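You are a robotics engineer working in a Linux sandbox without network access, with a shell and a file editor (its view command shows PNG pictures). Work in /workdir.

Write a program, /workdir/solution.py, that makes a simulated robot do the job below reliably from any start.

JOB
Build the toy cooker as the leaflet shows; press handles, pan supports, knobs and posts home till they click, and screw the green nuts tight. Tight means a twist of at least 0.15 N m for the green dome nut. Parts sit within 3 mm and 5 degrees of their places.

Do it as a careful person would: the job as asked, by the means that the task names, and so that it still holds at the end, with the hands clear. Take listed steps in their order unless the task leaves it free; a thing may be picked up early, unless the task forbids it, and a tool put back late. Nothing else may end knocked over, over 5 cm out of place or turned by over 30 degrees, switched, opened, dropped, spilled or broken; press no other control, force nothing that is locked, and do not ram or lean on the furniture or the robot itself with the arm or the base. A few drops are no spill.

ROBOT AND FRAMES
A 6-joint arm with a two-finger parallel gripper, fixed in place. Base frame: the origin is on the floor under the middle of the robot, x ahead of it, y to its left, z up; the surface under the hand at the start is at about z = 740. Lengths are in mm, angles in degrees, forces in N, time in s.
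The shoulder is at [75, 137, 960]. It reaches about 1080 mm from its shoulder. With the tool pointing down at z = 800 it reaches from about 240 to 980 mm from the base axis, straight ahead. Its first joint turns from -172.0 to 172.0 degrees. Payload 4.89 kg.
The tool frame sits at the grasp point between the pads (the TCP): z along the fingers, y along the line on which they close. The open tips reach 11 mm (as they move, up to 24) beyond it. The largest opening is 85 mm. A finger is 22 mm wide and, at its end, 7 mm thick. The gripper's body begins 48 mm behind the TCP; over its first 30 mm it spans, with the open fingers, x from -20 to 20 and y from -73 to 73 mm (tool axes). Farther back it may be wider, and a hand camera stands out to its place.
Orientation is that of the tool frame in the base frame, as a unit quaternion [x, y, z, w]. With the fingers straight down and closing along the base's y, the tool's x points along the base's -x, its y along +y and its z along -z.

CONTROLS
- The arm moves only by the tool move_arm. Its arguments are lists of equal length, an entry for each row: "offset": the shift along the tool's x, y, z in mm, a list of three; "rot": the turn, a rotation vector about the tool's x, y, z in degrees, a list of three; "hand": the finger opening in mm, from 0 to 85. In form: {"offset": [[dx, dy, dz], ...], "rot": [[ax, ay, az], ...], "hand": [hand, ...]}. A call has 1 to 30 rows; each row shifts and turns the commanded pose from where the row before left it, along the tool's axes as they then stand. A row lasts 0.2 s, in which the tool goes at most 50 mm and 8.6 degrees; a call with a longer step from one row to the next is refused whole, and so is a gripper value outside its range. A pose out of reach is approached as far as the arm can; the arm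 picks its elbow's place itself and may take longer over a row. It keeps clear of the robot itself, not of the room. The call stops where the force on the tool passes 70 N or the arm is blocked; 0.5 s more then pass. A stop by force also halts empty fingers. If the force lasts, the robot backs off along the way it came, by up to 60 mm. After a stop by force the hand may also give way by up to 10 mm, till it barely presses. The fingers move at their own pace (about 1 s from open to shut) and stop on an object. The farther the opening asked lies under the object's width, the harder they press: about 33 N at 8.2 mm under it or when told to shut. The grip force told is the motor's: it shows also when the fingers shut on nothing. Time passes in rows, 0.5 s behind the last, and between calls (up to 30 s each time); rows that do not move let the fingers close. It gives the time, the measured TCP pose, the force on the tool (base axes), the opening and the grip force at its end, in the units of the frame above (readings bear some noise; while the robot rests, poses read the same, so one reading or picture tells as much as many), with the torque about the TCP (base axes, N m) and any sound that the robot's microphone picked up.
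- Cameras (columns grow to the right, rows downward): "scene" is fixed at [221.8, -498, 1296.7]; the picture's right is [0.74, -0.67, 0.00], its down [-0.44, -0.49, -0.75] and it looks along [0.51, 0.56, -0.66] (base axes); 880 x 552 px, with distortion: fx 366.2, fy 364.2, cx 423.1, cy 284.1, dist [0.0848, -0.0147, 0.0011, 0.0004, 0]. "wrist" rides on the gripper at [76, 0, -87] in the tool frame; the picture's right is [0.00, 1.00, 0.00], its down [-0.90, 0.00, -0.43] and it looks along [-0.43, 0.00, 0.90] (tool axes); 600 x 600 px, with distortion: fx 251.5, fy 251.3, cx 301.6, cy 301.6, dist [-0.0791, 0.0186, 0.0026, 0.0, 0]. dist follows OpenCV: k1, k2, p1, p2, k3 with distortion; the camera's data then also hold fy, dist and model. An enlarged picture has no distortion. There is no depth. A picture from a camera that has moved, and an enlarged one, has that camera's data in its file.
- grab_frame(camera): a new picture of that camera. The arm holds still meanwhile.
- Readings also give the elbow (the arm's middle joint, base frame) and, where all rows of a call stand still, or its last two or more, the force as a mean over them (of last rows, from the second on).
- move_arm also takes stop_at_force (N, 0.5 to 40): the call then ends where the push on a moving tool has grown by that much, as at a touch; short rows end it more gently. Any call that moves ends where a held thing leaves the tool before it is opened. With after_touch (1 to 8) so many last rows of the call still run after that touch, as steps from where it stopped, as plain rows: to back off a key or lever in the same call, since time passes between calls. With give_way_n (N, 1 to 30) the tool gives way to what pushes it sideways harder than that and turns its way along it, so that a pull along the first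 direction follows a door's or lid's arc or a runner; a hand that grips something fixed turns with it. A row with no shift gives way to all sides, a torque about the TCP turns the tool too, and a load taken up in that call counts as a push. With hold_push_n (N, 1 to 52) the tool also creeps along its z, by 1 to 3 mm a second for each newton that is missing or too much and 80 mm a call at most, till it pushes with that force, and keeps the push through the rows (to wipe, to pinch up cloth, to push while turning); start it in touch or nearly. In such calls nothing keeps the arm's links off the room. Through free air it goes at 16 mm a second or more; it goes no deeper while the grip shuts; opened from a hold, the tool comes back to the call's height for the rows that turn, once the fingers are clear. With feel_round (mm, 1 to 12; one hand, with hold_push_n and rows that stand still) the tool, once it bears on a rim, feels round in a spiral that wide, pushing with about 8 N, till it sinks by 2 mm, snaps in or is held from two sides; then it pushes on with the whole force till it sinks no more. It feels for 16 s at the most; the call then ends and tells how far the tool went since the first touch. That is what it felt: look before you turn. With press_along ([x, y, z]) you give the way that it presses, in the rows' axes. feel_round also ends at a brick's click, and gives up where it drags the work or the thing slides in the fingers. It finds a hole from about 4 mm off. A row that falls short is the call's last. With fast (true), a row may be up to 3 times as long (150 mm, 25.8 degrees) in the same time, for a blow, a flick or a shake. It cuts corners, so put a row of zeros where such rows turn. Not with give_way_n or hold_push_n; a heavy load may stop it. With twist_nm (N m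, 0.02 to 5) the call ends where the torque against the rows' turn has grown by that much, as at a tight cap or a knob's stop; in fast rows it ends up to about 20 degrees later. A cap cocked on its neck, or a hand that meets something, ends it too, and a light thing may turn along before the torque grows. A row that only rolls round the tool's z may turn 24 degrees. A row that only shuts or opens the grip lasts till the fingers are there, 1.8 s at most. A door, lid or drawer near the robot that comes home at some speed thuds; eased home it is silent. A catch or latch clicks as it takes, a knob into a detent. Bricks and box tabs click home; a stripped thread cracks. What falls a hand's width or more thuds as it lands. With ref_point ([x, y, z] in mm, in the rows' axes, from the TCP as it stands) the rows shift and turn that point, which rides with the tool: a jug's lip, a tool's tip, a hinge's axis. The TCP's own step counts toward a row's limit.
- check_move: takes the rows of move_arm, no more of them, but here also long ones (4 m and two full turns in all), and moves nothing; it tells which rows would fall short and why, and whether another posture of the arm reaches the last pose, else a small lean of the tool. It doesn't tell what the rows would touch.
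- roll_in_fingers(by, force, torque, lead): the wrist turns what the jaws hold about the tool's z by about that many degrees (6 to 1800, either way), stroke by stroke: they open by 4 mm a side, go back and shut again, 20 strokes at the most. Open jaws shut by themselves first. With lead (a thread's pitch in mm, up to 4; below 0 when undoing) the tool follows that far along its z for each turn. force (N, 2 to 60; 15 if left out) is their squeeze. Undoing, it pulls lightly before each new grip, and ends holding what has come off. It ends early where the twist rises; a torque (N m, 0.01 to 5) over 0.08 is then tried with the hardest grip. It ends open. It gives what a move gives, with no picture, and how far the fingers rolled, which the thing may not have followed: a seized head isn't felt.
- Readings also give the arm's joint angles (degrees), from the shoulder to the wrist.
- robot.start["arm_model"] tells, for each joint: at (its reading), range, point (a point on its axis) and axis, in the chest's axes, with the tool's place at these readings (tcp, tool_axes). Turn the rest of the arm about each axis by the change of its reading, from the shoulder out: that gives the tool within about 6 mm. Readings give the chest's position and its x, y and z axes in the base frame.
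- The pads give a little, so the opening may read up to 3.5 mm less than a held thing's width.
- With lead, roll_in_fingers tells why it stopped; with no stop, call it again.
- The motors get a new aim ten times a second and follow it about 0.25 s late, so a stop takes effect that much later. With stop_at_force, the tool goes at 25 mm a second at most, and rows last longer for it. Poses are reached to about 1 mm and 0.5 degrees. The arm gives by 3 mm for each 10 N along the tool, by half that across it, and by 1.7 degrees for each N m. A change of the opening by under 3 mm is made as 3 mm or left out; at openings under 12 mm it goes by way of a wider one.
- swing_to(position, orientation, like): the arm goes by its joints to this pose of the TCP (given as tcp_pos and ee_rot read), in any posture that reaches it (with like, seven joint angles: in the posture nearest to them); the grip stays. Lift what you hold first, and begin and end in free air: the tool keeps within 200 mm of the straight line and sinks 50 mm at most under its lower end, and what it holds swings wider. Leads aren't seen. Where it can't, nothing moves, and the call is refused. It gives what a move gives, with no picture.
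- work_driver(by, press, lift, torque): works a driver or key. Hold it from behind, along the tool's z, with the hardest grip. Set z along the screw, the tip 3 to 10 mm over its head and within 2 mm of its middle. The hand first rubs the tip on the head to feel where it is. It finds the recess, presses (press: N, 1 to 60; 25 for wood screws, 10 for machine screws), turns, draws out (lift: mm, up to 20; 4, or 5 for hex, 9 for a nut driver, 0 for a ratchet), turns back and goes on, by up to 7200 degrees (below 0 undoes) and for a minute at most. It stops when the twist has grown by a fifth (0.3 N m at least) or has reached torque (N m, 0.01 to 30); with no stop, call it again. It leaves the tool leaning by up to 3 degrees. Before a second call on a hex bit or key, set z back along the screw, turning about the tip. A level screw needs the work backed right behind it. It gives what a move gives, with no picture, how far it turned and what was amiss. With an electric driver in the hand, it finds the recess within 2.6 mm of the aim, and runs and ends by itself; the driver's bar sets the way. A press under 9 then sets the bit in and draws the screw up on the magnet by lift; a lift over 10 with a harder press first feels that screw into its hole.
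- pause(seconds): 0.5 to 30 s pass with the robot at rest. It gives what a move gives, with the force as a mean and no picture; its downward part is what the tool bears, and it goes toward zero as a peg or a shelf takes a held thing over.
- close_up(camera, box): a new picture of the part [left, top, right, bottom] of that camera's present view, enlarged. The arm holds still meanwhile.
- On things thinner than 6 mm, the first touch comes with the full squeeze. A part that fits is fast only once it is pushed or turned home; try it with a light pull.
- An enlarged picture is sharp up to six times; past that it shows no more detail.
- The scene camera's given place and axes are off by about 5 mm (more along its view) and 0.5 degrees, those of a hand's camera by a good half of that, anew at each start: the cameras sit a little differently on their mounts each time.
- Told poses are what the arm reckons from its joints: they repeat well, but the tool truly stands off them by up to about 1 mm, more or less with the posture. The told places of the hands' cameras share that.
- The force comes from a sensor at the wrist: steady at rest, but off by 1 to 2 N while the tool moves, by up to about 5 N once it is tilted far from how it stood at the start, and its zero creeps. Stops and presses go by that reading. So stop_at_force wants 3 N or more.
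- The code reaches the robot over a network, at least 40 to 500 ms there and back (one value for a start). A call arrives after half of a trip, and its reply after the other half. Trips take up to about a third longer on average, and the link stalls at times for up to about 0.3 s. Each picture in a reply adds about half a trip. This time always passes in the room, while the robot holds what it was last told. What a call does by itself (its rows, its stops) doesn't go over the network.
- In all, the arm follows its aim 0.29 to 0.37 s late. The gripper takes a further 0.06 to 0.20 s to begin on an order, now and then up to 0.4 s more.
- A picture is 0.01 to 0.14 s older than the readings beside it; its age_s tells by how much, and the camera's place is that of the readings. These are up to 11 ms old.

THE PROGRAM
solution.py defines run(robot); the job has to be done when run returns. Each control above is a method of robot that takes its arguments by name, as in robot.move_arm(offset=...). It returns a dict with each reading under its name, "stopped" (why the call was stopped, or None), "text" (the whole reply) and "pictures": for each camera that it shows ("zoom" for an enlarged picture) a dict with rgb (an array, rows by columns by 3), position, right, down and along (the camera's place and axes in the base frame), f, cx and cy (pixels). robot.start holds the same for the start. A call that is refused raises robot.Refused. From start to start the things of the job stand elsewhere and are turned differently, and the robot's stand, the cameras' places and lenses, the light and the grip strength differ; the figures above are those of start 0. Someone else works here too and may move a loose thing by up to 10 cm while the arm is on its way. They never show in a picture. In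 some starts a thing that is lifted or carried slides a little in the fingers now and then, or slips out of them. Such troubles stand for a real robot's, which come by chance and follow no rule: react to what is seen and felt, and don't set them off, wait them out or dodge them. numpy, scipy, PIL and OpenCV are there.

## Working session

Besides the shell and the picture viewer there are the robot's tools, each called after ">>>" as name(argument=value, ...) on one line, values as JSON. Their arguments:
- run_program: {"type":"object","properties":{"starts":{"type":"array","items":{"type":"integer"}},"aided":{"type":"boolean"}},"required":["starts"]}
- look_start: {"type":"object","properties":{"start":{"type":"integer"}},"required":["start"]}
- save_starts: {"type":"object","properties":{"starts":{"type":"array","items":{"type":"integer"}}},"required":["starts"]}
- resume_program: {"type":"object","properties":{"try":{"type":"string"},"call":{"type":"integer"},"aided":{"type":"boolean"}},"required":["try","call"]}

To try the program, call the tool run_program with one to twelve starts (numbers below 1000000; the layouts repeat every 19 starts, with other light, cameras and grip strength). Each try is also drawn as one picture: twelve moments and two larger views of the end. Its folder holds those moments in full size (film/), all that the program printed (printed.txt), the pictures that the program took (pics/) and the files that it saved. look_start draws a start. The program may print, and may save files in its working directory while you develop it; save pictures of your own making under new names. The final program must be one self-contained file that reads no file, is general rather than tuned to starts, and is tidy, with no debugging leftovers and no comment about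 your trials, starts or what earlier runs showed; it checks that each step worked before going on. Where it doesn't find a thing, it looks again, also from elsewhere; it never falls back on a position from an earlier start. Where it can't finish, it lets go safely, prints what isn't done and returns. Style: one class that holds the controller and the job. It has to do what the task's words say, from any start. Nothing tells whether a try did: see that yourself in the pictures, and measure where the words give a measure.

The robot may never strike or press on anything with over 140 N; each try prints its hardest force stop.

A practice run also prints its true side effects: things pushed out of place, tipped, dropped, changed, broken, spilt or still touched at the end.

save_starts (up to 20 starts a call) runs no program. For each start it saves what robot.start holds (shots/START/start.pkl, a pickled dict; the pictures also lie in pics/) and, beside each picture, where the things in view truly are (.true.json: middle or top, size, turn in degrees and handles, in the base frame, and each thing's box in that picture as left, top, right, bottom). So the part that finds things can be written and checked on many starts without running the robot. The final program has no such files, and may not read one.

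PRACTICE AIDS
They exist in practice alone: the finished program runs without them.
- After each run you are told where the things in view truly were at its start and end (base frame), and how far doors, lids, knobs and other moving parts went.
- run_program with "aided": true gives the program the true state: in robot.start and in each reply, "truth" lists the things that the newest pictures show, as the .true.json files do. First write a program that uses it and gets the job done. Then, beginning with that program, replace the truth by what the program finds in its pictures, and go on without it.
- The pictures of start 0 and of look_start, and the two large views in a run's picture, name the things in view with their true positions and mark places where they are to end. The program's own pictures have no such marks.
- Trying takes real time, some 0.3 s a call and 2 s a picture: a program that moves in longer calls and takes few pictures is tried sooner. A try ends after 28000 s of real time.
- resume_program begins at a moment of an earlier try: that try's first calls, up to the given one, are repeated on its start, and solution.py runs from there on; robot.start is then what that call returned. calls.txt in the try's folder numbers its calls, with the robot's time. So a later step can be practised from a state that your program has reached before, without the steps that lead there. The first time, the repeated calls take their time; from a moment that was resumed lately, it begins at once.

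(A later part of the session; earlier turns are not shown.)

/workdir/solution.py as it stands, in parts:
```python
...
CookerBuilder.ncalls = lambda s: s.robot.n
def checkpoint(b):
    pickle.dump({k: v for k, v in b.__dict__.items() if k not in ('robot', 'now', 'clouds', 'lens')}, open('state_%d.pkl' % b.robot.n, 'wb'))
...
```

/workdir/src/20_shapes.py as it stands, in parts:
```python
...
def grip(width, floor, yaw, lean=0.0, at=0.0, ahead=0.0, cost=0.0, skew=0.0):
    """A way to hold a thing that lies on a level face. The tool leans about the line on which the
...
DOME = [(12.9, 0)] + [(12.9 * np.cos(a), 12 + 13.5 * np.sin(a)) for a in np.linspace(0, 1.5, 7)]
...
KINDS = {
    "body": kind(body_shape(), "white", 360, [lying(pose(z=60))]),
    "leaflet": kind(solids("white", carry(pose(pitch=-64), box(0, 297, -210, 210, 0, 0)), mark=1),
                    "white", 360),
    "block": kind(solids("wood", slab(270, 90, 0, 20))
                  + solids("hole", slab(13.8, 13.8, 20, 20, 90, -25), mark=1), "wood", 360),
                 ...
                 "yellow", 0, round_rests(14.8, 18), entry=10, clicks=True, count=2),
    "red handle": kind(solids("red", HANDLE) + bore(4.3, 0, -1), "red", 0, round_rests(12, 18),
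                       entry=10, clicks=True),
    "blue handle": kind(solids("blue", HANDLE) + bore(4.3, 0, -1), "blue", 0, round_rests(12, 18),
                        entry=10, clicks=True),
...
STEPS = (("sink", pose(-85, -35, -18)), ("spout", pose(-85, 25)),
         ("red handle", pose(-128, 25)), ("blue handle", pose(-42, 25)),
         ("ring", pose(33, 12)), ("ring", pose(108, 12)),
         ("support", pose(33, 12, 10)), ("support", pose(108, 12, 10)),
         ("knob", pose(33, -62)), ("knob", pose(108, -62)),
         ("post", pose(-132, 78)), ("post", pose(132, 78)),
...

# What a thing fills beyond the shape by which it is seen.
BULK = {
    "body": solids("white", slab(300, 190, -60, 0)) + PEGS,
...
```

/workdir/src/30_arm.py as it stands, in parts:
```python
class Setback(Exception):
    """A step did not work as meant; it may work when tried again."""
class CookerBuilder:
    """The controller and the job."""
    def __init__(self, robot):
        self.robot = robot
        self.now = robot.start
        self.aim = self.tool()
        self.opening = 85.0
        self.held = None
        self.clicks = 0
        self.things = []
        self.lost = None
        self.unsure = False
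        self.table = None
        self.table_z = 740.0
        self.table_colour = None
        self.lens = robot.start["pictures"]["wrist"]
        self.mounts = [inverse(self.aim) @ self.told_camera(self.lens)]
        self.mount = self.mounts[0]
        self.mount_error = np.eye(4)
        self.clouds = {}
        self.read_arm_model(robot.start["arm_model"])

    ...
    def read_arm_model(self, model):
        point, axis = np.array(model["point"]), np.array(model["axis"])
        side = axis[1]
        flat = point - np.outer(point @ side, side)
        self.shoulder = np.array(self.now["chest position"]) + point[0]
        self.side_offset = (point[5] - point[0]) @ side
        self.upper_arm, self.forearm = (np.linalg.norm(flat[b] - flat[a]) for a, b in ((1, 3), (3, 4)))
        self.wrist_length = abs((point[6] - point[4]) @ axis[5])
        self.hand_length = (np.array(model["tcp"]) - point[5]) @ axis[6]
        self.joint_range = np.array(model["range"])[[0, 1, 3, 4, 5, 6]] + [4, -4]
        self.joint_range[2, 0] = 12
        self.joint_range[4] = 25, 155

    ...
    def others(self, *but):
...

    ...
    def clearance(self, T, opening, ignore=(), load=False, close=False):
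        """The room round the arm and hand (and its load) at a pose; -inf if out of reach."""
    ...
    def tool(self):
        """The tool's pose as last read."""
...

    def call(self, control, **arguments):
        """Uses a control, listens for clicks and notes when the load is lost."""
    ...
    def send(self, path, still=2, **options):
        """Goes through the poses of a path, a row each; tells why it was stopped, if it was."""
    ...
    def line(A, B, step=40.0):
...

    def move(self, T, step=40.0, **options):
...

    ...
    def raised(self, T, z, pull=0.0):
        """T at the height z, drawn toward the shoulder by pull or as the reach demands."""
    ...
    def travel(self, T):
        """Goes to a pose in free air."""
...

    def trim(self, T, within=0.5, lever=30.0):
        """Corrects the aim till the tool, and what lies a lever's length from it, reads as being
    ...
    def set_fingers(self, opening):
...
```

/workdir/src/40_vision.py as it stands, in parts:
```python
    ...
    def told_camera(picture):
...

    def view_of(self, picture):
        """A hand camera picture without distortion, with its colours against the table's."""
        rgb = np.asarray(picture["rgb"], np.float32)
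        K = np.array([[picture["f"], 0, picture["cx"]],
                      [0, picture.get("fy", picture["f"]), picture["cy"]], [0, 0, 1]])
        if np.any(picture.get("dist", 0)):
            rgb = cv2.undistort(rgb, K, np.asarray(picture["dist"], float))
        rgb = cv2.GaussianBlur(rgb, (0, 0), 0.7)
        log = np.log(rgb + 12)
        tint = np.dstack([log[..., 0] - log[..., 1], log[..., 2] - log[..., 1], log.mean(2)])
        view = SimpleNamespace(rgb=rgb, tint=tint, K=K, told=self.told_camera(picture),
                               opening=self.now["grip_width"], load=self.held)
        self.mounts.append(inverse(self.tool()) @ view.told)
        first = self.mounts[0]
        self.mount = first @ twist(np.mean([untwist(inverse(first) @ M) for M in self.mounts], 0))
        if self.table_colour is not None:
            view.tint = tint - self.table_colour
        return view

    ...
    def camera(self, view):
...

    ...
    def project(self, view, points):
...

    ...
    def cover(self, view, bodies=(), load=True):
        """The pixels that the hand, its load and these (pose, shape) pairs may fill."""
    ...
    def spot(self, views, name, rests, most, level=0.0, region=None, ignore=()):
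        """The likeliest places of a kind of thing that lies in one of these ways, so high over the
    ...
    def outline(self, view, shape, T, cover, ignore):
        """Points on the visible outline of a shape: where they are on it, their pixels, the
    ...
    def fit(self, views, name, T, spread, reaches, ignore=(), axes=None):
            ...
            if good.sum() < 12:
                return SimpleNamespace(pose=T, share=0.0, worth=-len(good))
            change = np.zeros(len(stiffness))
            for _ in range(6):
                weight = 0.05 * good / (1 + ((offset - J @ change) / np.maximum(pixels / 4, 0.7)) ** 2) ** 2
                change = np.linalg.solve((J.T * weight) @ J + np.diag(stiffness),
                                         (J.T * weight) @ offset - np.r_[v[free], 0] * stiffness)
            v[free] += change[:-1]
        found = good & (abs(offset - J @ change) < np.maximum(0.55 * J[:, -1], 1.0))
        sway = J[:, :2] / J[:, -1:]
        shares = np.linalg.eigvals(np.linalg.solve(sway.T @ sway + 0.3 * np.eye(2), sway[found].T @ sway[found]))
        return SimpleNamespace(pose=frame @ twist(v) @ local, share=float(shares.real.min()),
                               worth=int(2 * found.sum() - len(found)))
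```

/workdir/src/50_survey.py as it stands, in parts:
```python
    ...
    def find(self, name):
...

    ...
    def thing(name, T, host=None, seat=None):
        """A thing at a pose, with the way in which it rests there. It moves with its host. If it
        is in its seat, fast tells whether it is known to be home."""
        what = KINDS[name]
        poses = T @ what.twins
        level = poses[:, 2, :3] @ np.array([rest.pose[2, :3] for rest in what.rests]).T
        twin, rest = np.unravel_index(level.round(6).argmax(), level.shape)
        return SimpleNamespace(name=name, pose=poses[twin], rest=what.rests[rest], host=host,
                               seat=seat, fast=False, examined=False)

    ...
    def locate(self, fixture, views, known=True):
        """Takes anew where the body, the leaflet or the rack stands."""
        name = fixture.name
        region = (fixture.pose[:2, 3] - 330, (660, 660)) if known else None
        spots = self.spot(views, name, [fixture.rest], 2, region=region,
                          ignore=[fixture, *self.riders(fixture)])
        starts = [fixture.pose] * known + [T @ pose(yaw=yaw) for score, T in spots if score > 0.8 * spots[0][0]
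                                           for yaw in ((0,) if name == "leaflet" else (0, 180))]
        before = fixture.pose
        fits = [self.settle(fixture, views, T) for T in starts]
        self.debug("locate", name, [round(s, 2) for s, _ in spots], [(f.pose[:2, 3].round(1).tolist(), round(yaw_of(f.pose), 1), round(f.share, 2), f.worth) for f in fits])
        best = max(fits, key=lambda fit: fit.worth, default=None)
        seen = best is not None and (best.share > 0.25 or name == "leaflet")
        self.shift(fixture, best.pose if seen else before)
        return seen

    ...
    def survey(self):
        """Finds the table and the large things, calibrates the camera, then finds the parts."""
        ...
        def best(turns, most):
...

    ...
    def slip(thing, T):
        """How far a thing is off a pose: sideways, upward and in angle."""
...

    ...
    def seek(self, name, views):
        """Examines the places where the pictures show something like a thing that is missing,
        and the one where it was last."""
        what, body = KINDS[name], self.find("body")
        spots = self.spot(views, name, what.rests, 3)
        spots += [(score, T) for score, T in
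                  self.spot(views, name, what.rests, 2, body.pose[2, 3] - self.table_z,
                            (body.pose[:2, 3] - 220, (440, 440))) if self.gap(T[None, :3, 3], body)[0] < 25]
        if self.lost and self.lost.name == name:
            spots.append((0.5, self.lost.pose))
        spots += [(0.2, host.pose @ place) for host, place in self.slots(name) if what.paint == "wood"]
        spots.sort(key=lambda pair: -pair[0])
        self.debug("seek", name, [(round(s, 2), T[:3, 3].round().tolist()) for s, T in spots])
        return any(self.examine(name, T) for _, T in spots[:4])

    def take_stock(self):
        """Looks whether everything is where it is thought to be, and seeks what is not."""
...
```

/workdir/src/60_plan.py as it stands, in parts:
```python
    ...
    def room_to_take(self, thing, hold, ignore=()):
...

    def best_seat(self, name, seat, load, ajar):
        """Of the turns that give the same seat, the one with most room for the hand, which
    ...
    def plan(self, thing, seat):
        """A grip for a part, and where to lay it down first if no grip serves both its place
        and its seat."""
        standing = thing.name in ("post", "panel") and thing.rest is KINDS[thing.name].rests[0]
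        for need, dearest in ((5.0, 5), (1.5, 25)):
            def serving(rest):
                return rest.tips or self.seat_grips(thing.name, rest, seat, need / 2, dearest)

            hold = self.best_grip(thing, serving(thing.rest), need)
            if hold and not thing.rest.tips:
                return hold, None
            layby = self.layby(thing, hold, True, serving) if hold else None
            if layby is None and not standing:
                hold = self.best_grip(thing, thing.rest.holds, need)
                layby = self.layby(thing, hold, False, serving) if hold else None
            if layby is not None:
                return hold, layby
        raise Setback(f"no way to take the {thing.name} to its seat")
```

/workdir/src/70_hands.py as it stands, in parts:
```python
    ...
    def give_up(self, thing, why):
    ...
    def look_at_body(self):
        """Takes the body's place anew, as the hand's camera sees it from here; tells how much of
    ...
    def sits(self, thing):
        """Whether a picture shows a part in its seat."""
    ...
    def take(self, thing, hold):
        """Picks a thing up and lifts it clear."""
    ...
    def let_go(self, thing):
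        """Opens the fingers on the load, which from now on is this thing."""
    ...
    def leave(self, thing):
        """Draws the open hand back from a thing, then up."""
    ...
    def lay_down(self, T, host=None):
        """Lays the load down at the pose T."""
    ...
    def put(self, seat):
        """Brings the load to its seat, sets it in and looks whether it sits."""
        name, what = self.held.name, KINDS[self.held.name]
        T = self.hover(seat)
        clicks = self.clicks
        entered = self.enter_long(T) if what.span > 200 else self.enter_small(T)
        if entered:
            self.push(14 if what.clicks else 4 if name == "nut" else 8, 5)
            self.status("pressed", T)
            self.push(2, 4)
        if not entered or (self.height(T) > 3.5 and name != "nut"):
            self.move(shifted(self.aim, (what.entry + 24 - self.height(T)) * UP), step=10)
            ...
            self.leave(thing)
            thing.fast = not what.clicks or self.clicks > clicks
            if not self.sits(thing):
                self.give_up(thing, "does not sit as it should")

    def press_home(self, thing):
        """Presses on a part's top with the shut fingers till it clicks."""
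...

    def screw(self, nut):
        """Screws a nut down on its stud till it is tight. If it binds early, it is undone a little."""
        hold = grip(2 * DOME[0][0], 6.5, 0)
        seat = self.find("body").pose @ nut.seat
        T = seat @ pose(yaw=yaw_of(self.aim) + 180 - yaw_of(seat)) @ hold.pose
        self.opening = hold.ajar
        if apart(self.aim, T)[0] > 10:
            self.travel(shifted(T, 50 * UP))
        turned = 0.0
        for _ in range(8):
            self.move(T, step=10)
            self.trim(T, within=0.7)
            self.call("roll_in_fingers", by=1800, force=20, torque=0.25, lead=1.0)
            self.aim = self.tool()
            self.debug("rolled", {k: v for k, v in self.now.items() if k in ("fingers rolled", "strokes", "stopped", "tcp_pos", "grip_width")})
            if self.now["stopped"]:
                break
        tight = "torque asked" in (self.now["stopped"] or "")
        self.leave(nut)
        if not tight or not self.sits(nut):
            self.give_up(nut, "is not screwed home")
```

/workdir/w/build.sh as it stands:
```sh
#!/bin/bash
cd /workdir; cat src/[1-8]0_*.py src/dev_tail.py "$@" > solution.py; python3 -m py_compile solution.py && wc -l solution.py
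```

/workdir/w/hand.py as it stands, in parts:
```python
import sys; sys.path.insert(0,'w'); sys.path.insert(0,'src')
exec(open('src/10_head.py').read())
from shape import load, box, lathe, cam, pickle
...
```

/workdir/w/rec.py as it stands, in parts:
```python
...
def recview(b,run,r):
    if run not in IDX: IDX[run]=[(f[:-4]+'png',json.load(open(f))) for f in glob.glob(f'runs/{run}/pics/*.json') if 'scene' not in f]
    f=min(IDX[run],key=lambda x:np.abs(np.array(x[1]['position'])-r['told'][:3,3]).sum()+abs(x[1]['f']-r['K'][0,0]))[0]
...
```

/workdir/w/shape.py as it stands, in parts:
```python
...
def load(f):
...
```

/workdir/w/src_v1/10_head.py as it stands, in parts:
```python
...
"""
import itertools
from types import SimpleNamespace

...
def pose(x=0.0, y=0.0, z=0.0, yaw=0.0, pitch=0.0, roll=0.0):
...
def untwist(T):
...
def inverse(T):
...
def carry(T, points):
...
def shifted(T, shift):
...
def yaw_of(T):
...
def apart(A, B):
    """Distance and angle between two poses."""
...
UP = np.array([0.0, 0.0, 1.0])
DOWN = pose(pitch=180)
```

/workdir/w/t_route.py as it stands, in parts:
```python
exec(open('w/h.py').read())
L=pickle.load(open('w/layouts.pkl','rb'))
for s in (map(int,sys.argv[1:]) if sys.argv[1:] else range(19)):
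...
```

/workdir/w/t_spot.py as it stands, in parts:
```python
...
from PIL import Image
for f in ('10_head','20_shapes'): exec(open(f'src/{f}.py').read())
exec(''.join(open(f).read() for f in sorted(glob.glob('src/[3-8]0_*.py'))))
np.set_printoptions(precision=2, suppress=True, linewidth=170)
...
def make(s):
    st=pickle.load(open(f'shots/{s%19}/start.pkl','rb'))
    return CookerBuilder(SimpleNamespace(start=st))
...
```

```bash
cd /workdir && python3 - <<'EOF'
def sub(p,a,b):
    s=open(p).read(); assert s.count(a)==1,(p,a,s.count(a)); open(p,'w').write(s.replace(a,b))
sub('src/10_head.py','import itertools\n','import contextlib\nimport itertools\n')
sub('src/30_arm.py','''        self.unsure = False
''','''        self.tours = 0
        self.surveyed = False
        self.unsure = False
''')
sub('src/30_arm.py','self.table_colour = None','self.table_colour = np.zeros(3, np.float32)')
sub('src/40_vision.py','''        view = SimpleNamespace(rgb=rgb, tint=tint, K=K, told=self.told_camera(picture),
''','''        view = SimpleNamespace(rgb=rgb, tint=tint - self.table_colour, K=K, told=self.told_camera(picture),
''')
sub('src/40_vision.py','''        if self.table_colour is not None:
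            view.tint = tint - self.table_colour
''','')
sub('src/20_shapes.py','''
# What a thing fills''','''NUDGES = ((0, 0), (0, 0), (-1.2, 0), (1.2, 0), (0, -1.1), (0, 1.1), (-2.3, 0), (2.3, 0))

# What a thing fills''')
sub('src/50_survey.py','spots = self.spot(views, name, what.rests, 3)','spots = self.spot(views, name, what.rests[::-1], 3)')
sub('src/50_survey.py','self.spot(views, name, what.rests, 2, body','self.spot(views, name, what.rests[::-1], 2, body')
s=open('src/70_hands.py').read(); i=s.index('    def screw(self')
s=s[:i]+'''    def screw(self, nut):
        """Screws a nut down on its stud till it is tight."""
        body, hold = self.find("body"), grip(2 * DOME[0][0], 6.5, 0)
        self.opening = hold.ajar
        home = nut.examined and self.slip(nut, body.pose @ nut.seat)[1] < 2
        if apart(self.aim, nut.pose)[0] > 45:
            place, _ = self.best_seat("nut", nut.seat, inverse(hold.pose), hold.ajar)
            if place is None:
                raise Setback("no room at the nut")
            self.travel(shifted(body.pose @ place @ hold.pose, 50 * UP))
            if self.look_at_body() < 0.25:
                raise Setback("the body is not where it was")
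        nut.pose = body.pose @ nut.seat
        T = pose(*nut.pose[:3, 3], yaw_of(self.aim) + 180) @ hold.pose
        for _ in range(6):
            if self.move(T, step=5, stop_at_force=12):
                self.give_up(nut, "is in the fingers' way")
            self.trim(T, within=0.7)
            self.call("roll_in_fingers", by=1800, force=20, torque=0.25, lead=1.0)
            self.aim = self.tool()
            self.debug("rolled", {k: v for k, v in self.now.items() if k in ("stopped", "tcp_pos", "grip_width")}, self.now["text"].split("fingers rolled")[-1][:22].split())
            if self.now["stopped"]:
                break
            self.send(self.line(self.aim, T))
        tight = "torque asked" in (self.now["stopped"] or "")
        self.leave(nut)
        if not (tight and (home or self.sits(nut))):
            self.give_up(nut, "is not screwed home")
'''
open('src/70_hands.py','w').write(s)
EOF
cat > src/80_job.py <<'EOF'

    # -------------------------------------------------------------------------------------- job

    def fetch(self, name, seat):
        """Gets a part into the hand, in a grip that serves for its seat."""
        for _ in range(5):
            loose = [t for t in self.things[::-1] if t.name == name and t.seat is None]
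            if not loose:
                raise Setback(f"the {name} is not in sight")
            plan = next(filter(None, (self.plan(thing, seat) for thing in loose)), None)
            if plan is None:
                break
            self.take(plan.thing, plan.hold)
            if plan.layby is None:
                return
            self.lay_down(plan.layby)
        raise Setback(f"no way to take the {name} to its seat")

    def do_step(self, name, seat):
        """Gets a part fast in its seat, from wherever things stand."""
        if not self.surveyed:
            self.survey()
        if self.unsure and not self.held:
            self.take_stock()
        thing = next((t for t in self.things if t.seat is seat), None)
        if thing is None:
            if not self.held:
                self.fetch(name, seat)
            thing = self.put(seat)
        if name == "nut":
            self.screw(thing)
        elif KINDS[name].clicks and not thing.clicked:
            self.press_home(thing)

    def recover(self, keep):
        """Gets the hand free after a setback. A load is kept, or put back where it was taken."""
        self.aim, self.unsure = self.tool(), True
        if self.held and not keep:
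            self.lay_down(self.held.origin.pose, self.held.origin.host)
        if not self.held:
            self.set_fingers(max(self.opening, 24))
            self.move(self.raised(self.aim, max(self.aim[2, 3], self.table_z + 200)), step=20)

    def persist(self, name, seat, tries=8):
        """Keeps at a step through setbacks; tells whether it got done."""
        for left in reversed(range(tries)):
            try:
                self.do_step(name, seat)
                return True
            except (Setback, self.robot.Refused) as trouble:
                print(f"Setback at the {name}: {trouble}")
                self.debug("SETBACK", trouble)
                self.checkpoint()
            with contextlib.suppress(Setback, self.robot.Refused):
                self.recover(keep=left and (left % 2 or name in ("post", "panel")))
        return False

    def withdraw(self):
        """Sets down whatever is still in the hand, and takes the hand clear."""
        with contextlib.suppress(Setback, self.robot.Refused):
            if self.held:
                self.move(shifted(self.aim, (self.table_z - self.aim[2, 3]) * UP), stop_at_force=4)
                thing = self.thing(self.held.name, self.tool() @ self.held.pose)
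                self.let_go(thing)
                self.leave(thing)
            self.travel(pose(540, -30, self.table_z + 330) @ DOWN)

    def build(self):
        for step, (name, seat) in enumerate(STEPS):
            self.debug("=====", step, name)
            if not self.persist(name, seat):
                print("Not done:", ", ".join(part for part, _ in STEPS[step:]))
                break
            self.checkpoint()
        self.withdraw()
EOF
python3 - <<'EOF'
import os; os.chdir('/workdir')
def sub(p,a,b):
    s=open(p).read(); assert s.count(a)==1,(p,a,s.count(a)); open(p,'w').write(s.replace(a,b))
sub('src/60_plan.py','''        """A grip for a part, and where to lay it down first if no grip serves both its place
        and its seat."""''','''        """A grip for a part, and where to lay it down first if no grip serves both its place
        and its seat; None if there is no way."""''')
sub('src/60_plan.py','return hold, None','return SimpleNamespace(thing=thing, hold=hold, layby=None)')
sub('src/60_plan.py','''                return hold, layby
        raise Setback(f"no way to take the {thing.name} to its seat")''','''                return SimpleNamespace(thing=thing, hold=hold, layby=layby)
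        return None''')
sub('src/50_survey.py','''It moves with its host. If it
        is in its seat, fast tells whether it is known to be home."""''','''It moves with its host."""''')
sub('src/50_survey.py','fast=False','clicked=False')
sub('src/70_hands.py','''            thing.fast = not what.clicks or self.clicks > clicks
            if not self.sits(thing):
                self.give_up(thing, "does not sit as it should")
''','''            thing.clicked = self.clicks > clicks
            if not self.sits(thing):
                self.give_up(thing, "does not sit as it should")
        return thing
''')
sub('src/70_hands.py','''            if self.move(T, step=5, stop_at_force=12):
                self.give_up(nut, "is in the fingers' way")
            self.trim''','''            self.move(T, step=5 if self.aim[2, 3] > T[2, 3] + 10 else 40)
            self.trim''')
sub('src/70_hands.py','''            self.send(self.line(self.aim, T))
''','')
EOF
cat > src/dev_tail.py <<'EOF'


import pickle, time, base64, zlib
np.set_printoptions(precision=2, suppress=True, linewidth=200)
LOG = open('log.txt', 'w')
def _debug(self, *a):
    print('[%d %.0f]' % (self.robot.n, self.now.get('time', 0)), *a, file=LOG, flush=True)
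class Counted:
    def __init__(s, robot, n=0):
        s._r = robot; s.n = n; s.start = robot.start; s.Refused = robot.Refused; s.truth = {}
        s.note(robot.start)
    def note(s, r):
        for t in r.get('truth', []) or []: s.truth[(t['name'], tuple(t['centre']))] = t
    def __getattr__(s, name):
        f = getattr(s._r, name)
        def g(**k):
            s.n += 1
            r = f(**k); s.note(r)
            print('--', s.n, name, {a: (b if a not in ('offset', 'rot', 'hand') else (len(b) if a != 'hand' else b[-1]) if a != 'offset' else np.sum(b, 0).round(1).tolist()) for a, b in k.items()}, '\n', r['text'], file=TXT, flush=True)
            return r
        return g
TXT = open('replies.txt', 'w')
CookerBuilder.debug = _debug
def _status(self, word, T):
    self.debug(word, "off", untwist(inverse(T) @ self.tool() @ self.held.pose), "F", self.now["wrist_force"], "M", self.now["wrist_torque"],
               "w", self.now["grip_width"], "clicks", self.clicks, (self.now["stopped"] or "")[:30])
CookerBuilder.status = _status
def pack(b):
    def one(t):
        return t and dict(name=t.name, pose=t.pose, rest=[r is t.rest for r in KINDS[t.name].rests].index(True), host=t.host and t.host.name,
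                    seat=None if t.seat is None else [s is t.seat for _, s in STEPS].index(True), clicked=t.clicked, examined=t.examined)
    d = {k: v for k, v in b.__dict__.items() if k not in ('robot', 'now', 'clouds', 'lens', 'things', 'lost', 'held', 'mounts')}
    d.update(things=[one(t) for t in b.things], lost=one(b.lost), mounts=[b.mount] * 20,
             held=b.held and dict(b.held.__dict__, origin=one(b.held.origin)))
    return d
def unpack(b, d):
    b.__dict__.update(d); b.things = []
    def one(t):
        return t and SimpleNamespace(**dict(t, rest=KINDS[t['name']].rests[t['rest']], host=t['host'] and b.find(t['host']), seat=None if t['seat'] is None else STEPS[t['seat']][1]))
    for t in d['things']: b.things.append(one(t))
    b.lost = one(d['lost']); b.held = d['held'] and SimpleNamespace(**dict(d['held'], origin=one(d['held']['origin'])))
def checkpoint(b):
    pickle.dump(pack(b), open('state_%d.pkl' % b.robot.n, 'wb'))
CookerBuilder.checkpoint = checkpoint
REC = open('rec.pkl', 'wb')
def _record(self, tag, views, name, before, after):
    pickle.dump(dict(tag=tag, call=self.robot.n, name=name, before=before, after=after, state=pack(self),
                     views=[dict(told=v.told, K=v.K, opening=v.opening) for v in views]), REC); REC.flush()
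CookerBuilder.record = _record
EOF
cat > src/dev_run.py <<'EOF'
def run(robot):
    b = CookerBuilder(Counted(robot))
    b.build()
    print('end at', b.now['time'], 'cpu', round(time.process_time()))
EOF
cat > w/h.py <<'EOF'
import sys,glob,json,pickle,time
from PIL import Image
for f in ('10_head','20_shapes'): exec(compile(open(f'src/{f}.py').read(),f,'exec'))
_src=''.join(open(f).read() for f in sorted(glob.glob('src/[3-8]0_*.py'))); open('/tmp/cls.py','w').write(_src); exec(compile(_src,'/tmp/cls.py','exec'))
_t=open('src/dev_tail.py').read(); exec(_t[_t.index('def pack'):_t.index('def checkpoint')])
np.set_printoptions(precision=2, suppress=True, linewidth=170)
def loadpic(f):
    j=json.load(open(f[:-3]+'json')); j['rgb']=np.array(Image.open(f).convert('RGB')); return j
def make(s):
    st=pickle.load(open(f'shots/{s%19}/start.pkl','rb'))
    return CookerBuilder(SimpleNamespace(start=st))
def asview(b,f,w=85.2):
    j=loadpic(f); T=b.told_camera(j)@inverse(b.mount)
    b.now=dict(tcp_pos=T[:3,3],ee_rot=Rotation.from_matrix(T[:3,:3]).as_quat(),grip_width=w)
    return b.view_of(j)
CookerBuilder.debug=lambda s,*a: print(*a)
CookerBuilder.record=lambda s,*a: None
NM={'toy cooker body':'body','toy sink':'sink','toy spout':'spout','toy hob ring':'ring','tiled back panel':'panel','blue top rail':'rail','red tap handle':'red handle','blue tap handle':'blue handle','toy pan support':'support','toy cooker knob':'knob','grooved post':'post','green dome nut':'nut'}
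def draw(b,v,things=None):
    im=np.clip(v.rgb,0,255).astype(np.uint8).copy()
    for t in (things or b.things):
        for s in KINDS[t.name].shape:
            c=carry(t.pose,s.corners)
            if (carry(inverse(b.camera(v)),c)[:,2]<5).any(): continue
            h=cv2.convexHull(np.round(b.project(v,c)*8).astype(np.int32)); cv2.polylines(im,[h],True,(255,0,255),1,cv2.LINE_AA,3)
    return im
def old_state(b,d):
    """loads a state of the first source version"""
    b.__dict__.update({k:v for k,v in d.items() if k not in('things','held')}); b.things=[]; b.held=None
    for t in d['things']:
        x=b.thing(t.name,t.pose); b.things.append(x)
        if getattr(t,'built',False):
            x.host=b.find('body'); x.seat=min((s for n,s in STEPS if n==t.name),key=lambda s:apart(x.host.pose@s,t.pose)[0])
    for x in b.things:
        if x.name in('post','panel') and x.seat is None: x.host=b.find('block')
def sheet(ims,cols,out='w/a.png'):
    while len(ims)%cols: ims.append(ims[0]*0)
    Image.fromarray(np.vstack([np.hstack(ims[i:i+cols]) for i in range(0,len(ims),cols)])).save(out)
IDX={}
def picfile(run,told,K):
    if run not in IDX: IDX[run]=[(f[:-4]+'png',json.load(open(f))) for f in glob.glob(f'runs/{run}/pics/*.json') if 'scene' not in f]
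    return min(IDX[run],key=lambda x:np.abs(np.array(x[1]['position'])-told[:3,3]).sum()+abs(x[1]['f']-K[0,0]))[0]
def overlay(b,v,name,T,size=400,col=(255,0,255),ignore=(),load=True):
    im=np.clip(v.rgb*(150/np.percentile(v.rgb,90)),0,255).astype(np.uint8); k=size/600; im=cv2.resize(im,(size,size),interpolation=cv2.INTER_AREA if k<1 else cv2.INTER_CUBIC)
    P,uv,n,c=b.outline(v,KINDS[name].shape,T,b.cover(v,load=load),ignore)
    for p in uv: cv2.circle(im,tuple(np.round(((p+.5)*k-.5)*8).astype(int)),4,col,-1,cv2.LINE_AA,3)
    return im
EOF
cat > w/t_survey.py <<'EOF'
exec(open('w/h.py').read())
quiet='-q' in sys.argv
if quiet: CookerBuilder.debug=lambda s,*a: None
out={}
for s in map(int,[a for a in sys.argv[2:] if a!='-q']):
    d=f'runs/{sys.argv[1]}_start{s}'; b=make(s); t0=time.time()
    views=[asview(b,f) for f in sorted(glob.glob(d+'/pics/*wrist.png'))[1:13]]
    b.tour=lambda: views[:6]; b.circle_body=lambda: views[6:]
    b.learn_table0=b.learn_table
    def lt(v):
        b.learn_table0(v)
        for x in views[6:]: x.tint=x.tint-b.table_colour
    b.learn_table=lt
    b.survey(); print('==',s,round(time.time()-t0),'s, unsure',b.unsure,len(b.things))
    if not __import__('os').path.exists(d+'/truth.pkl'): continue
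    for t in pickle.load(open(d+'/truth.pkl','rb')):
        n=NM.get(t['name'])
        if not n: continue
        ctr=lambda x: carry(x.pose,KINDS[n].middle)
        x=min([x for x in b.things if x.name==n],key=lambda x:np.linalg.norm(ctr(x)[:2]-t['centre'][:2]),default=None)
        if x is None: print('MISSING',n); continue
        e=ctr(x)[:2]-t['centre'][:2]; tu=KINDS[n].turn; dy=(yaw_of(x.pose)-t['yaw']+tu/2)%tu-tu/2 if tu and n!='spout' else 0
        if np.abs(e).max()>2.5 or abs(dy)>2.5: print('  BAD',n,e,dy,t['centre'])
EOF
w/build.sh src/dev_run.py && python3 w/t_survey.py 011 11 12
```

```text
1710 solution.py
locate body [0.84, 0.5] [([711.3, -14.3], np.float64(-89.7), 0.21, -992), ([710.8, -14.1], np.float64(90.5), 0.12, -1408)]Traceback (most recent call last):
  File "/workdir/w/t_survey.py", line 14, in <module>
    b.survey(); print('==',s,round(time.time()-t0),'s, unsure',b.unsure,len(b.things))
    ~~~~~~~~^^
  File "/tmp/cls.py", line 768, in survey
    self.chart_fixtures(views)
    ~~~~~~~~~~~~~~~~~~~^^^^^^^
  File "/tmp/cls.py", line 696, in chart_fixtures
    raise Setback(f"the {name} is not in sight")
Setback: the body is not in sight
```

```bash
cd /workdir && cat > w/ed.py <<'EOF'
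import os; os.chdir('/workdir')
def sub(p,a,b):
    p=[f'src/{f}' for f in sorted(os.listdir('src')) if f.startswith(str(p))][0]
    s=open(p).read(); assert s.count(a)==1,(p,a,s.count(a)); open(p,'w').write(s.replace(a,b))
def func(p,name,new):
    """replaces a method"""
    import re
    p=[f'src/{f}' for f in sorted(os.listdir('src')) if f.startswith(str(p))][0]
    s=open(p).read(); m=re.search(r'^(    @staticmethod\n)?    def %s\(.*?(?=^    (def |@|# --)|\Z)'%name,s,re.S|re.M); assert m,name
    end=m.end()==len(s)
    open(p,'w').write(s[:m.start()]+(new.strip('\n')+('\n' if end else '\n\n') if new else '')+s[m.end():])
EOF
python3 - <<'EOF'
exec(open('/workdir/w/ed.py').read())
sub(40,'< np.maximum(0.55 * J[:, -1], 1.0))','< 0.7 * pixels)')
sub(50,'''        seen = best is not None and (best.share > 0.25 or name == "leaflet")''','''        seen = best is not None and max([best.share] + [score for score, _ in spots]) > 0.3''')
sub(50,'round(yaw_of(f.pose), 1)','round(float(yaw_of(f.pose)), 1)')
EOF
python3 w/t_survey.py 011 11 12
```

```text
locate body [0.84, 0.5] [([711.3, -14.3], -89.7, 0.29, -672), ([710.8, -14.1], 90.5, 0.16, -1266)]
locate leaflet [0.87, 0.5] [([952.2, 72.1], 0.3, 0.63, 154)]
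locate block [0.66, 0.23] [([659.8, -245.3], 173.3, 0.51, -247), ([660.0, -245.4], -6.6, 0.56, -38)]
calibration shares [0.96, 0.95, 0.96, 0.93, 0.94, 0.96]
mount [  0.11  -0.24   7.46  -0.14  -0.24   0.42 715.45 -16.64 799.68 -89.4 ] rms px 0.21
calibration shares [0.95, 0.95, 0.93, 0.92, 0.89, 0.95]
mount [  0.13  -0.26   7.39  -0.15  -0.24   0.41 715.45 -16.63 799.72 -89.38] rms px 0.21
locate body [0.81, 0.51] [([715.4, -16.6], -89.3, 0.79, 1014), ([715.4, -16.6], 90.7, 0.39, -372)]
locate leaflet [0.89, 0.5] [([954.2, 70.7], -0.1, 0.67, 267)]
locate block [0.65, 0.23] [([661.4, -245.1], 172.6, 0.65, -133), ([661.3, -245.1], -7.4, 0.9, 602)]
rail [0.7, 0.28, 0.27] [([779.0, 217.0], 10, 1.61)]
ring [0.8, 0.78, 0.18, 0.17] [([681.0, 368.0], 0, 1.74), ([557.0, 12.0], 0, 1.66)]
sink [0.8, 0.44, 0.42] [([708.0, 513.0], 133, 1.28)]
support [0.72, 0.68, 0.21, 0.21] [([883.0, -136.0], -1, 1.46), ([883.0, -242.0], -2, 1.36)]
spout [0.71, 0.63, 0.59] [([693.0, -489.0], 53, 1.51), ([1167.0, -580.0], 35, 0.68), ([1117.0, -630.0], 55, 0.67)]
knob [0.86, 0.86] [([791.0, 302.0], 0, 1.84), ([798.0, 407.0], 0, 1.77)]
red handle [0.83] [([767.0, -348.0], 0, 1.82)]
blue handle [0.84] [([553.0, 382.0], 0, 1.76)]
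nut [0.82, 0.74] [([698.0, -340.0], 0, 1.67), ([966.0, -322.0], 0, 1.53)]
== 11 13 s, unsure False 19
  BAD spout [1.27 2.5 ] 0 [685.0, -517.0, 748.0]
  BAD support [-0.9   0.92] 3.9727455444150905 [884.0, -243.0, 746.0]
locate body [0.8, 0.44] [([686.2, -47.9], -84.4, 0.63, 626), ([686.2, -48.1], 95.5, 0.34, -629)]
locate leaflet [0.85, 0.42] [([829.0, 46.7], 1.3, 0.42, 66)]
locate block [0.57, 0.19] [([616.3, -288.2], 179.8, 0.64, -116), ([616.0, -288.6], -0.0, 0.83, 455)]
calibration shares [0.96, 0.93, 0.95, 0.96, 0.88, 0.94]
mount [  2.53   0.81   1.28   0.06  -0.18   0.22 687.25 -45.05 800.6  -84.64] rms px 0.17
calibration shares [0.95, 0.91, 0.94, 0.95, 0.89, 0.93]
mount [  2.55   0.82   1.31   0.07  -0.19   0.23 687.25 -45.05 800.58 -84.65] rms px 0.17
locate body [0.8, 0.44] [([687.1, -45.4], -84.6, 0.79, 1001), ([687.1, -45.4], 95.4, 0.36, -536)]
locate leaflet [0.86, 0.45] [([829.0, 54.5], 1.4, 0.52, 169)]
locate block [0.56, 0.17] [([616.1, -285.9], 179.9, 0.8, -56), ([616.1, -285.9], -0.1, 1.0, 554)]
rail [0.63, 0.27, 0.25] [([601.0, 160.0], 1, 1.51)]
ring [0.78, 0.76, 0.16, 0.16] [([493.0, 303.0], 0, 1.71), ([467.0, 65.0], 0, 1.67)]
sink [0.82, 0.33, 0.28] [([730.0, 251.0], 84, 1.43)]
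support [0.71, 0.68, 0.16] [([873.0, -460.0], 62, 1.54), ([658.0, -429.0], 30, 1.25)]
spout [0.82, 0.5, 0.5] [([862.0, -322.0], -65, 1.67), ([807.0, -303.0], 24, 0.82), ([823.0, -262.0], -50, 0.81)]
knob [0.85, 0.85] [([543.0, -124.0], 0, 1.83), ([502.0, 221.0], 0, 1.83)]
red handle [0.75] [([435.0, -333.0], 0, 1.64)]
blue handle [0.82] [([650.0, 454.0], 0, 1.8)]
nut [0.81, 0.8] [([470.0, -115.0], 0, 1.79), ([443.0, -406.0], 0, 1.74)]
== 12 13 s, unsure False 19
  BAD spout [ 3.48 -1.7 ] 0 [840.0, -302.0, 748.0]
```

```bash
cd /workdir && cat > w/t_plan.py <<'EOF'
exec(open('w/h.py').read())
L=pickle.load(open('w/layouts.pkl','rb'))
for s in (map(int,sys.argv[1:]) if sys.argv[1:] else range(19)):
    b=make(s); old_state(b,L[s]); out=[]; t0=time.time(); body=b.find('body')
    for name,seat in STEPS:
        for k in range(4):
            loose=[t for t in b.things[::-1] if t.name==name and t.seat is None]
            p=next(filter(None,(b.plan(t,seat) for t in loose)),None)
            if p is None:
                t=loose[0]; out.append(f'{name}:NONE({max(b.room_to_take(t,h) for h in t.rest.holds):.0f})'); b.things=b.others(t); break
            t,h=p.thing,p.hold; r=b.room_to_take(t,h); b.things=b.others(t)
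            if p.layby is None:
                place,rs=b.best_seat(name,seat,inverse(h.pose)@t.rest.pose,h.ajar)
                if h.cost or r<6 or k or rs<4: out.append(f'{name}:l{h.lean} c{h.cost:g} r{r:.0f}/{rs:.0f};')
                break
            out.append(f'{name}:STAGE l{h.lean} s{h.skew} r{r:.0f};'); b.things.append(b.thing(name,p.layby))
        if name=='nut':
            h=grip(25.8,3.5,0); q=[b.clearance(pose(*(body.pose@seat)[:3,3],y)@h.pose,40,close=True) for y in range(0,360,15)]
            if min(q)<15: out.append(f'roll:{np.round(q).tolist()}')
        b.things.append(b.thing(name,body.pose@seat,body,seat))
    print(s,round(time.time()-t0),' '.join(out),flush=True)
EOF
(python3 w/t_plan.py 0 1 2 3 4 5 6 7 8 > /tmp/a.txt 2>&1 & python3 w/t_plan.py 9 10 11 12 13 14 15 16 17 18 > /tmp/b.txt 2>&1; wait); cat /tmp/a.txt /tmp/b.txt
```

```text
0 5 spout:NONE(37) roll:[17.0, 17.0, 17.0, 17.0, 17.0, 17.0, 17.0, 17.0, 17.0, 17.0, 17.0, -inf, 17.0, 17.0, 17.0, 17.0, 17.0, 17.0, 17.0, 17.0, 17.0, 17.0, 17.0, 17.0] roll:[17.0, 17.0, 17.0, 17.0, 17.0, 17.0, 17.0, 17.0, 17.0, 17.0, -inf, 17.0, 17.0, 17.0, 17.0, 17.0, 17.0, 17.0, 17.0, 17.0, 17.0, 17.0, 17.0, 17.0]
1 4 spout:STAGE l0 s0 r32; spout:l45 c0 r17/6; support:STAGE l-12 s0 r34; support:l0 c0 r39/18; knob:STAGE l-12 s0 r30; knob:l0 c0 r58/18; roll:[17.0, 17.0, 17.0, 17.0, 17.0, 17.0, 17.0, 17.0, 17.0, 17.0, -inf, -inf, 17.0, 17.0, 17.0, 17.0, 17.0, 17.0, 17.0, 17.0, 17.0, 17.0, 17.0, 17.0] roll:[17.0, 17.0, 17.0, 17.0, 17.0, 17.0, 17.0, 17.0, 17.0, 17.0, 17.0, 17.0, -inf, 17.0, 17.0, 17.0, 17.0, 17.0, 17.0, 17.0, 17.0, 17.0, 17.0, 17.0]
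2 4 rail:l0 c0 r6/60; roll:[17.0, 17.0, 17.0, 17.0, 17.0, 17.0, 17.0, 17.0, 17.0, 17.0, 17.0, 17.0, -inf, 17.0, 17.0, 17.0, 17.0, 17.0, 17.0, 17.0, 17.0, 17.0, 17.0, 17.0] roll:[17.0, 17.0, 17.0, 17.0, 17.0, 17.0, 17.0, 17.0, 17.0, 17.0, -inf, -inf, 17.0, 17.0, 17.0, 17.0, 17.0, 17.0, 17.0, 17.0, 17.0, 17.0, 17.0, 17.0]
3 4 spout:STAGE l0 s0 r17; spout:l45 c0 r17/6; rail:STAGE l0 s0 r21; rail:l0 c0 r15/60; roll:[17.0, 17.0, 17.0, 17.0, 17.0, 17.0, 17.0, 17.0, 17.0, 17.0, 17.0, 17.0, -inf, 17.0, 17.0, 17.0, 17.0, 17.0, 17.0, 17.0, 17.0, 17.0, 17.0, 17.0] roll:[17.0, 17.0, 17.0, 17.0, 17.0, 17.0, 17.0, 17.0, 17.0, 17.0, -inf, -inf, 17.0, 17.0, 17.0, 17.0, 17.0, 17.0, 17.0, 17.0, 17.0, 17.0, 17.0, 17.0]
4 5 spout:STAGE l0 s0 r28; spout:l45 c0 r22/6; rail:STAGE l0 s0 r28; rail:l0 c0 r25/60; nut:STAGE l-12 s0 r14; nut:l0 c0 r20/17; roll:[17.0, 17.0, 17.0, 17.0, 17.0, 17.0, 17.0, 17.0, 17.0, 17.0, 17.0, 17.0, -inf, 17.0, 17.0, 17.0, 17.0, 17.0, 17.0, 17.0, 17.0, 17.0, 17.0, 17.0] roll:[17.0, 17.0, 17.0, 17.0, 17.0, 17.0, 17.0, 17.0, 17.0, 17.0, 17.0, -inf, 17.0, 17.0, 17.0, 17.0, 17.0, 17.0, 17.0, 17.0, 17.0, 17.0, 17.0, 17.0]
5 4 roll:[17.0, 17.0, 17.0, 17.0, 17.0, 17.0, 17.0, 17.0, 17.0, 17.0, 17.0, -inf, 17.0, 17.0, 17.0, 17.0, 17.0, 17.0, 17.0, 17.0, 17.0, 17.0, 17.0, 17.0] roll:[17.0, 17.0, 17.0, 17.0, 17.0, 17.0, 17.0, 17.0, 17.0, 17.0, 17.0, 17.0, -inf, 17.0, 17.0, 17.0, 17.0, 17.0, 17.0, 17.0, 17.0, 17.0, 17.0, 17.0]
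6 4 spout:STAGE l0 s0 r35; spout:l45 c0 r31/6; roll:[17.0, 17.0, 17.0, 17.0, 17.0, 17.0, 17.0, 17.0, 17.0, 17.0, 17.0, 17.0, -inf, 17.0, 17.0, 17.0, 17.0, 17.0, 17.0, 17.0, 17.0, 17.0, 17.0, 17.0] roll:[17.0, 17.0, 17.0, 17.0, 17.0, 17.0, 17.0, 17.0, 17.0, 17.0, 17.0, -inf, 17.0, 17.0, 17.0, 17.0, 17.0, 17.0, 17.0, 17.0, 17.0, 17.0, 17.0, 17.0]
7 4 spout:STAGE l0 s0 r35; spout:l-45 c1 r15/7; roll:[17.0, 17.0, 17.0, 17.0, 17.0, 17.0, 17.0, 17.0, 17.0, -inf, 17.0, 17.0, 17.0, 17.0, 17.0, 17.0, 17.0, 17.0, 17.0, 17.0, 17.0, 17.0, 17.0, 17.0] roll:[17.0, 17.0, 17.0, 17.0, 17.0, 17.0, 17.0, 17.0, 17.0, 17.0, -inf, -inf, 17.0, 17.0, 17.0, 17.0, 17.0, 17.0, 17.0, 17.0, 17.0, 17.0, 17.0, 17.0]
8 5 sink:STAGE l-12 s0 r70; sink:l0 c0 r66/32; spout:STAGE l-34 s-15 r31; spout:l45 c0 r33/6; blue handle:STAGE l-28 s0 r47; blue handle:l0 c0 r48/10; nut:STAGE l-28 s0 r48; nut:l0 c0 r41/17; roll:[17.0, 17.0, 17.0, 17.0, 17.0, 17.0, 17.0, 17.0, 17.0, 17.0, 17.0, -inf, 17.0, 17.0, 17.0, 17.0, 17.0, 17.0, 17.0, 17.0, 17.0, 17.0, 17.0, 17.0] roll:[17.0, 17.0, 17.0, 17.0, 17.0, 17.0, 17.0, 17.0, 17.0, 17.0, 17.0, -inf, 17.0, 17.0, 17.0, 17.0, 17.0, 17.0, 17.0, 17.0, 17.0, 17.0, 17.0, 17.0]
9 5 support:STAGE l-12 s0 r53; support:l0 c0 r39/18; knob:STAGE l-12 s0 r56; knob:l0 c0 r58/18; roll:[17.0, 17.0, 17.0, 17.0, 17.0, 17.0, 17.0, 17.0, 17.0, 17.0, 17.0, 17.0, -inf, 17.0, 17.0, 17.0, 17.0, 17.0, 17.0, 17.0, 17.0, 17.0, 17.0, 17.0] roll:[17.0, 17.0, 17.0, 17.0, 17.0, 17.0, 17.0, 17.0, 17.0, 17.0, 17.0, -inf, 17.0, 17.0, 17.0, 17.0, 17.0, 17.0, 17.0, 17.0, 17.0, 17.0, 17.0, 17.0]
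10 5 spout:STAGE l0 s0 r36; spout:l45 c0 r18/6; knob:STAGE l-28 s0 r48; knob:l0 c0 r58/18; rail:STAGE l0 s0 r25; rail:l0 c0 r15/60; roll:[17.0, 17.0, 17.0, 17.0, 17.0, 17.0, 17.0, 17.0, 17.0, 17.0, 17.0, -inf, 17.0, 17.0, 17.0, 17.0, 17.0, 17.0, 17.0, 17.0, 17.0, 17.0, 17.0, 17.0] nut:STAGE l-12 s0 r47; nut:l0 c0 r50/17; roll:[17.0, 17.0, 17.0, 17.0, 17.0, 17.0, 17.0, 17.0, 17.0, 17.0, -inf, 17.0, 17.0, 17.0, 17.0, 17.0, 17.0, 17.0, 17.0, 17.0, 17.0, 17.0, 17.0, 17.0]
11 5 spout:STAGE l0 s0 r32; spout:l-36 c2 r14/5; nut:STAGE l-12 s0 r51; nut:l0 c0 r54/17; roll:[17.0, 17.0, 17.0, 17.0, 17.0, 17.0, 17.0, 17.0, 17.0, 17.0, 17.0, 17.0, -inf, 17.0, 17.0, 17.0, 17.0, 17.0, 17.0, 17.0, 17.0, 17.0, 17.0, 17.0] roll:[17.0, 17.0, 17.0, 17.0, 17.0, 17.0, 17.0, 17.0, 17.0, 17.0, -inf, -inf, 17.0, 17.0, 17.0, 17.0, 17.0, 17.0, 17.0, 17.0, 17.0, 17.0, 17.0, 17.0]
12 4 spout:STAGE l0 s0 r28; spout:l45 c0 r20/6; support:STAGE l-12 s0 r54; support:l0 c0 r44/18; roll:[17.0, 17.0, 17.0, 17.0, 17.0, 17.0, 17.0, 17.0, 17.0, 17.0, 17.0, 17.0, -inf, 17.0, 17.0, 17.0, 17.0, 17.0, 17.0, 17.0, 17.0, 17.0, 17.0, 17.0] roll:[17.0, 17.0, 17.0, 17.0, 17.0, 17.0, 17.0, 17.0, 17.0, 17.0, -inf, -inf, 17.0, 17.0, 17.0, 17.0, 17.0, 17.0, 17.0, 17.0, 17.0, 17.0, 17.0, 17.0]
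13 4 spout:STAGE l0 s0 r35; spout:l-45 c1 r18/7; support:STAGE l-12 s0 r10; support:l0 c0 r39/18; roll:[17.0, 17.0, 17.0, 17.0, 17.0, 17.0, 17.0, 17.0, 17.0, -inf, -inf, 17.0, 17.0, 17.0, 17.0, 17.0, 17.0, 17.0, 17.0, 17.0, 17.0, 17.0, 17.0, 17.0] roll:[17.0, 17.0, 17.0, 17.0, 17.0, 17.0, 17.0, 17.0, 17.0, -inf, 17.0, 17.0, 17.0, 17.0, 17.0, 17.0, 17.0, 17.0, 17.0, 17.0, 17.0, 17.0, 17.0, 17.0]
14 4 spout:STAGE l-12 s0 r34; spout:l45 c0 r33/6; roll:[17.0, 17.0, 17.0, 17.0, 17.0, 17.0, 17.0, 17.0, 17.0, 17.0, 17.0, 17.0, -inf, 17.0, 17.0, 17.0, 17.0, 17.0, 17.0, 17.0, 17.0, 17.0, 17.0, 17.0] roll:[17.0, 17.0, 17.0, 17.0, 17.0, 17.0, 17.0, 17.0, 17.0, 17.0, 17.0, -inf, 17.0, 17.0, 17.0, 17.0, 17.0, 17.0, 17.0, 17.0, 17.0, 17.0, 17.0, 17.0]
15 5 spout:STAGE l0 s0 r31; spout:l45 c0 r18/6; support:STAGE l-34 s0 r20; support:l0 c0 r45/18; support:STAGE l-21 s0 r43; support:l0 c0 r46/18; nut:STAGE l-12 s0 r35; nut:l0 c0 r45/17; roll:[17.0, 17.0, 17.0, 17.0, 17.0, 17.0, 17.0, 17.0, 17.0, 17.0, 17.0, -inf, 17.0, 17.0, 17.0, 17.0, 17.0, 17.0, 17.0, 17.0, 17.0, 17.0, 17.0, 17.0] roll:[17.0, 17.0, 17.0, 17.0, 17.0, 17.0, 17.0, 17.0, 17.0, -inf, -inf, 17.0, 17.0, 17.0, 17.0, 17.0, 17.0, 17.0, 17.0, 17.0, 17.0, 17.0, 17.0, 17.0]
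16 5 spout:STAGE l-28 s42 r16; spout:l45 c0 r22/6; blue handle:STAGE l-21 s0 r52; blue handle:l0 c0 r52/10; roll:[17.0, 17.0, 17.0, 17.0, 17.0, 17.0, 17.0, 17.0, 17.0, 17.0, 17.0, -inf, -inf, 17.0, 17.0, 17.0, 17.0, 17.0, 17.0, 17.0, 17.0, 17.0, 17.0, 17.0] nut:STAGE l-12 s0 r56; nut:l0 c0 r54/17; roll:[17.0, 17.0, 17.0, 17.0, 17.0, 17.0, 17.0, 17.0, 17.0, 17.0, 17.0, 17.0, -inf, 17.0, 17.0, 17.0, 17.0, 17.0, 17.0, 17.0, 17.0, 17.0, 17.0, 17.0]
17 4 roll:[17.0, 17.0, 17.0, 17.0, 17.0, 17.0, 17.0, 17.0, 17.0, 17.0, 17.0, -inf, -inf, 17.0, 17.0, 17.0, 17.0, 17.0, 17.0, 17.0, 17.0, 17.0, 17.0, 17.0] roll:[17.0, 17.0, 17.0, 17.0, 17.0, 17.0, 17.0, 17.0, 17.0, 17.0, -inf, 17.0, 17.0, 17.0, 17.0, 17.0, 17.0, 17.0, 17.0, 17.0, 17.0, 17.0, 17.0, 17.0]
18 5 spout:STAGE l-28 s-28 r35; spout:l45 c0 r21/6; ring:STAGE l-12 s0 r23; ring:l0 c0 r46/15; roll:[17.0, 17.0, 17.0, 17.0, 17.0, 17.0, 17.0, 17.0, 17.0, 17.0, 17.0, -inf, 17.0, 17.0, 17.0, 17.0, 17.0, 17.0, 17.0, 17.0, 17.0, 17.0, 17.0, 17.0] nut:STAGE l-12 s0 r56; nut:l0 c0 r54/17; roll:[17.0, 17.0, 17.0, 17.0, 17.0, 17.0, 17.0, 17.0, 17.0, 17.0, -inf, 17.0, 17.0, 17.0, 17.0, 17.0, 17.0, 17.0, 17.0, 17.0, 17.0, 17.0, 17.0, 17.0]
```

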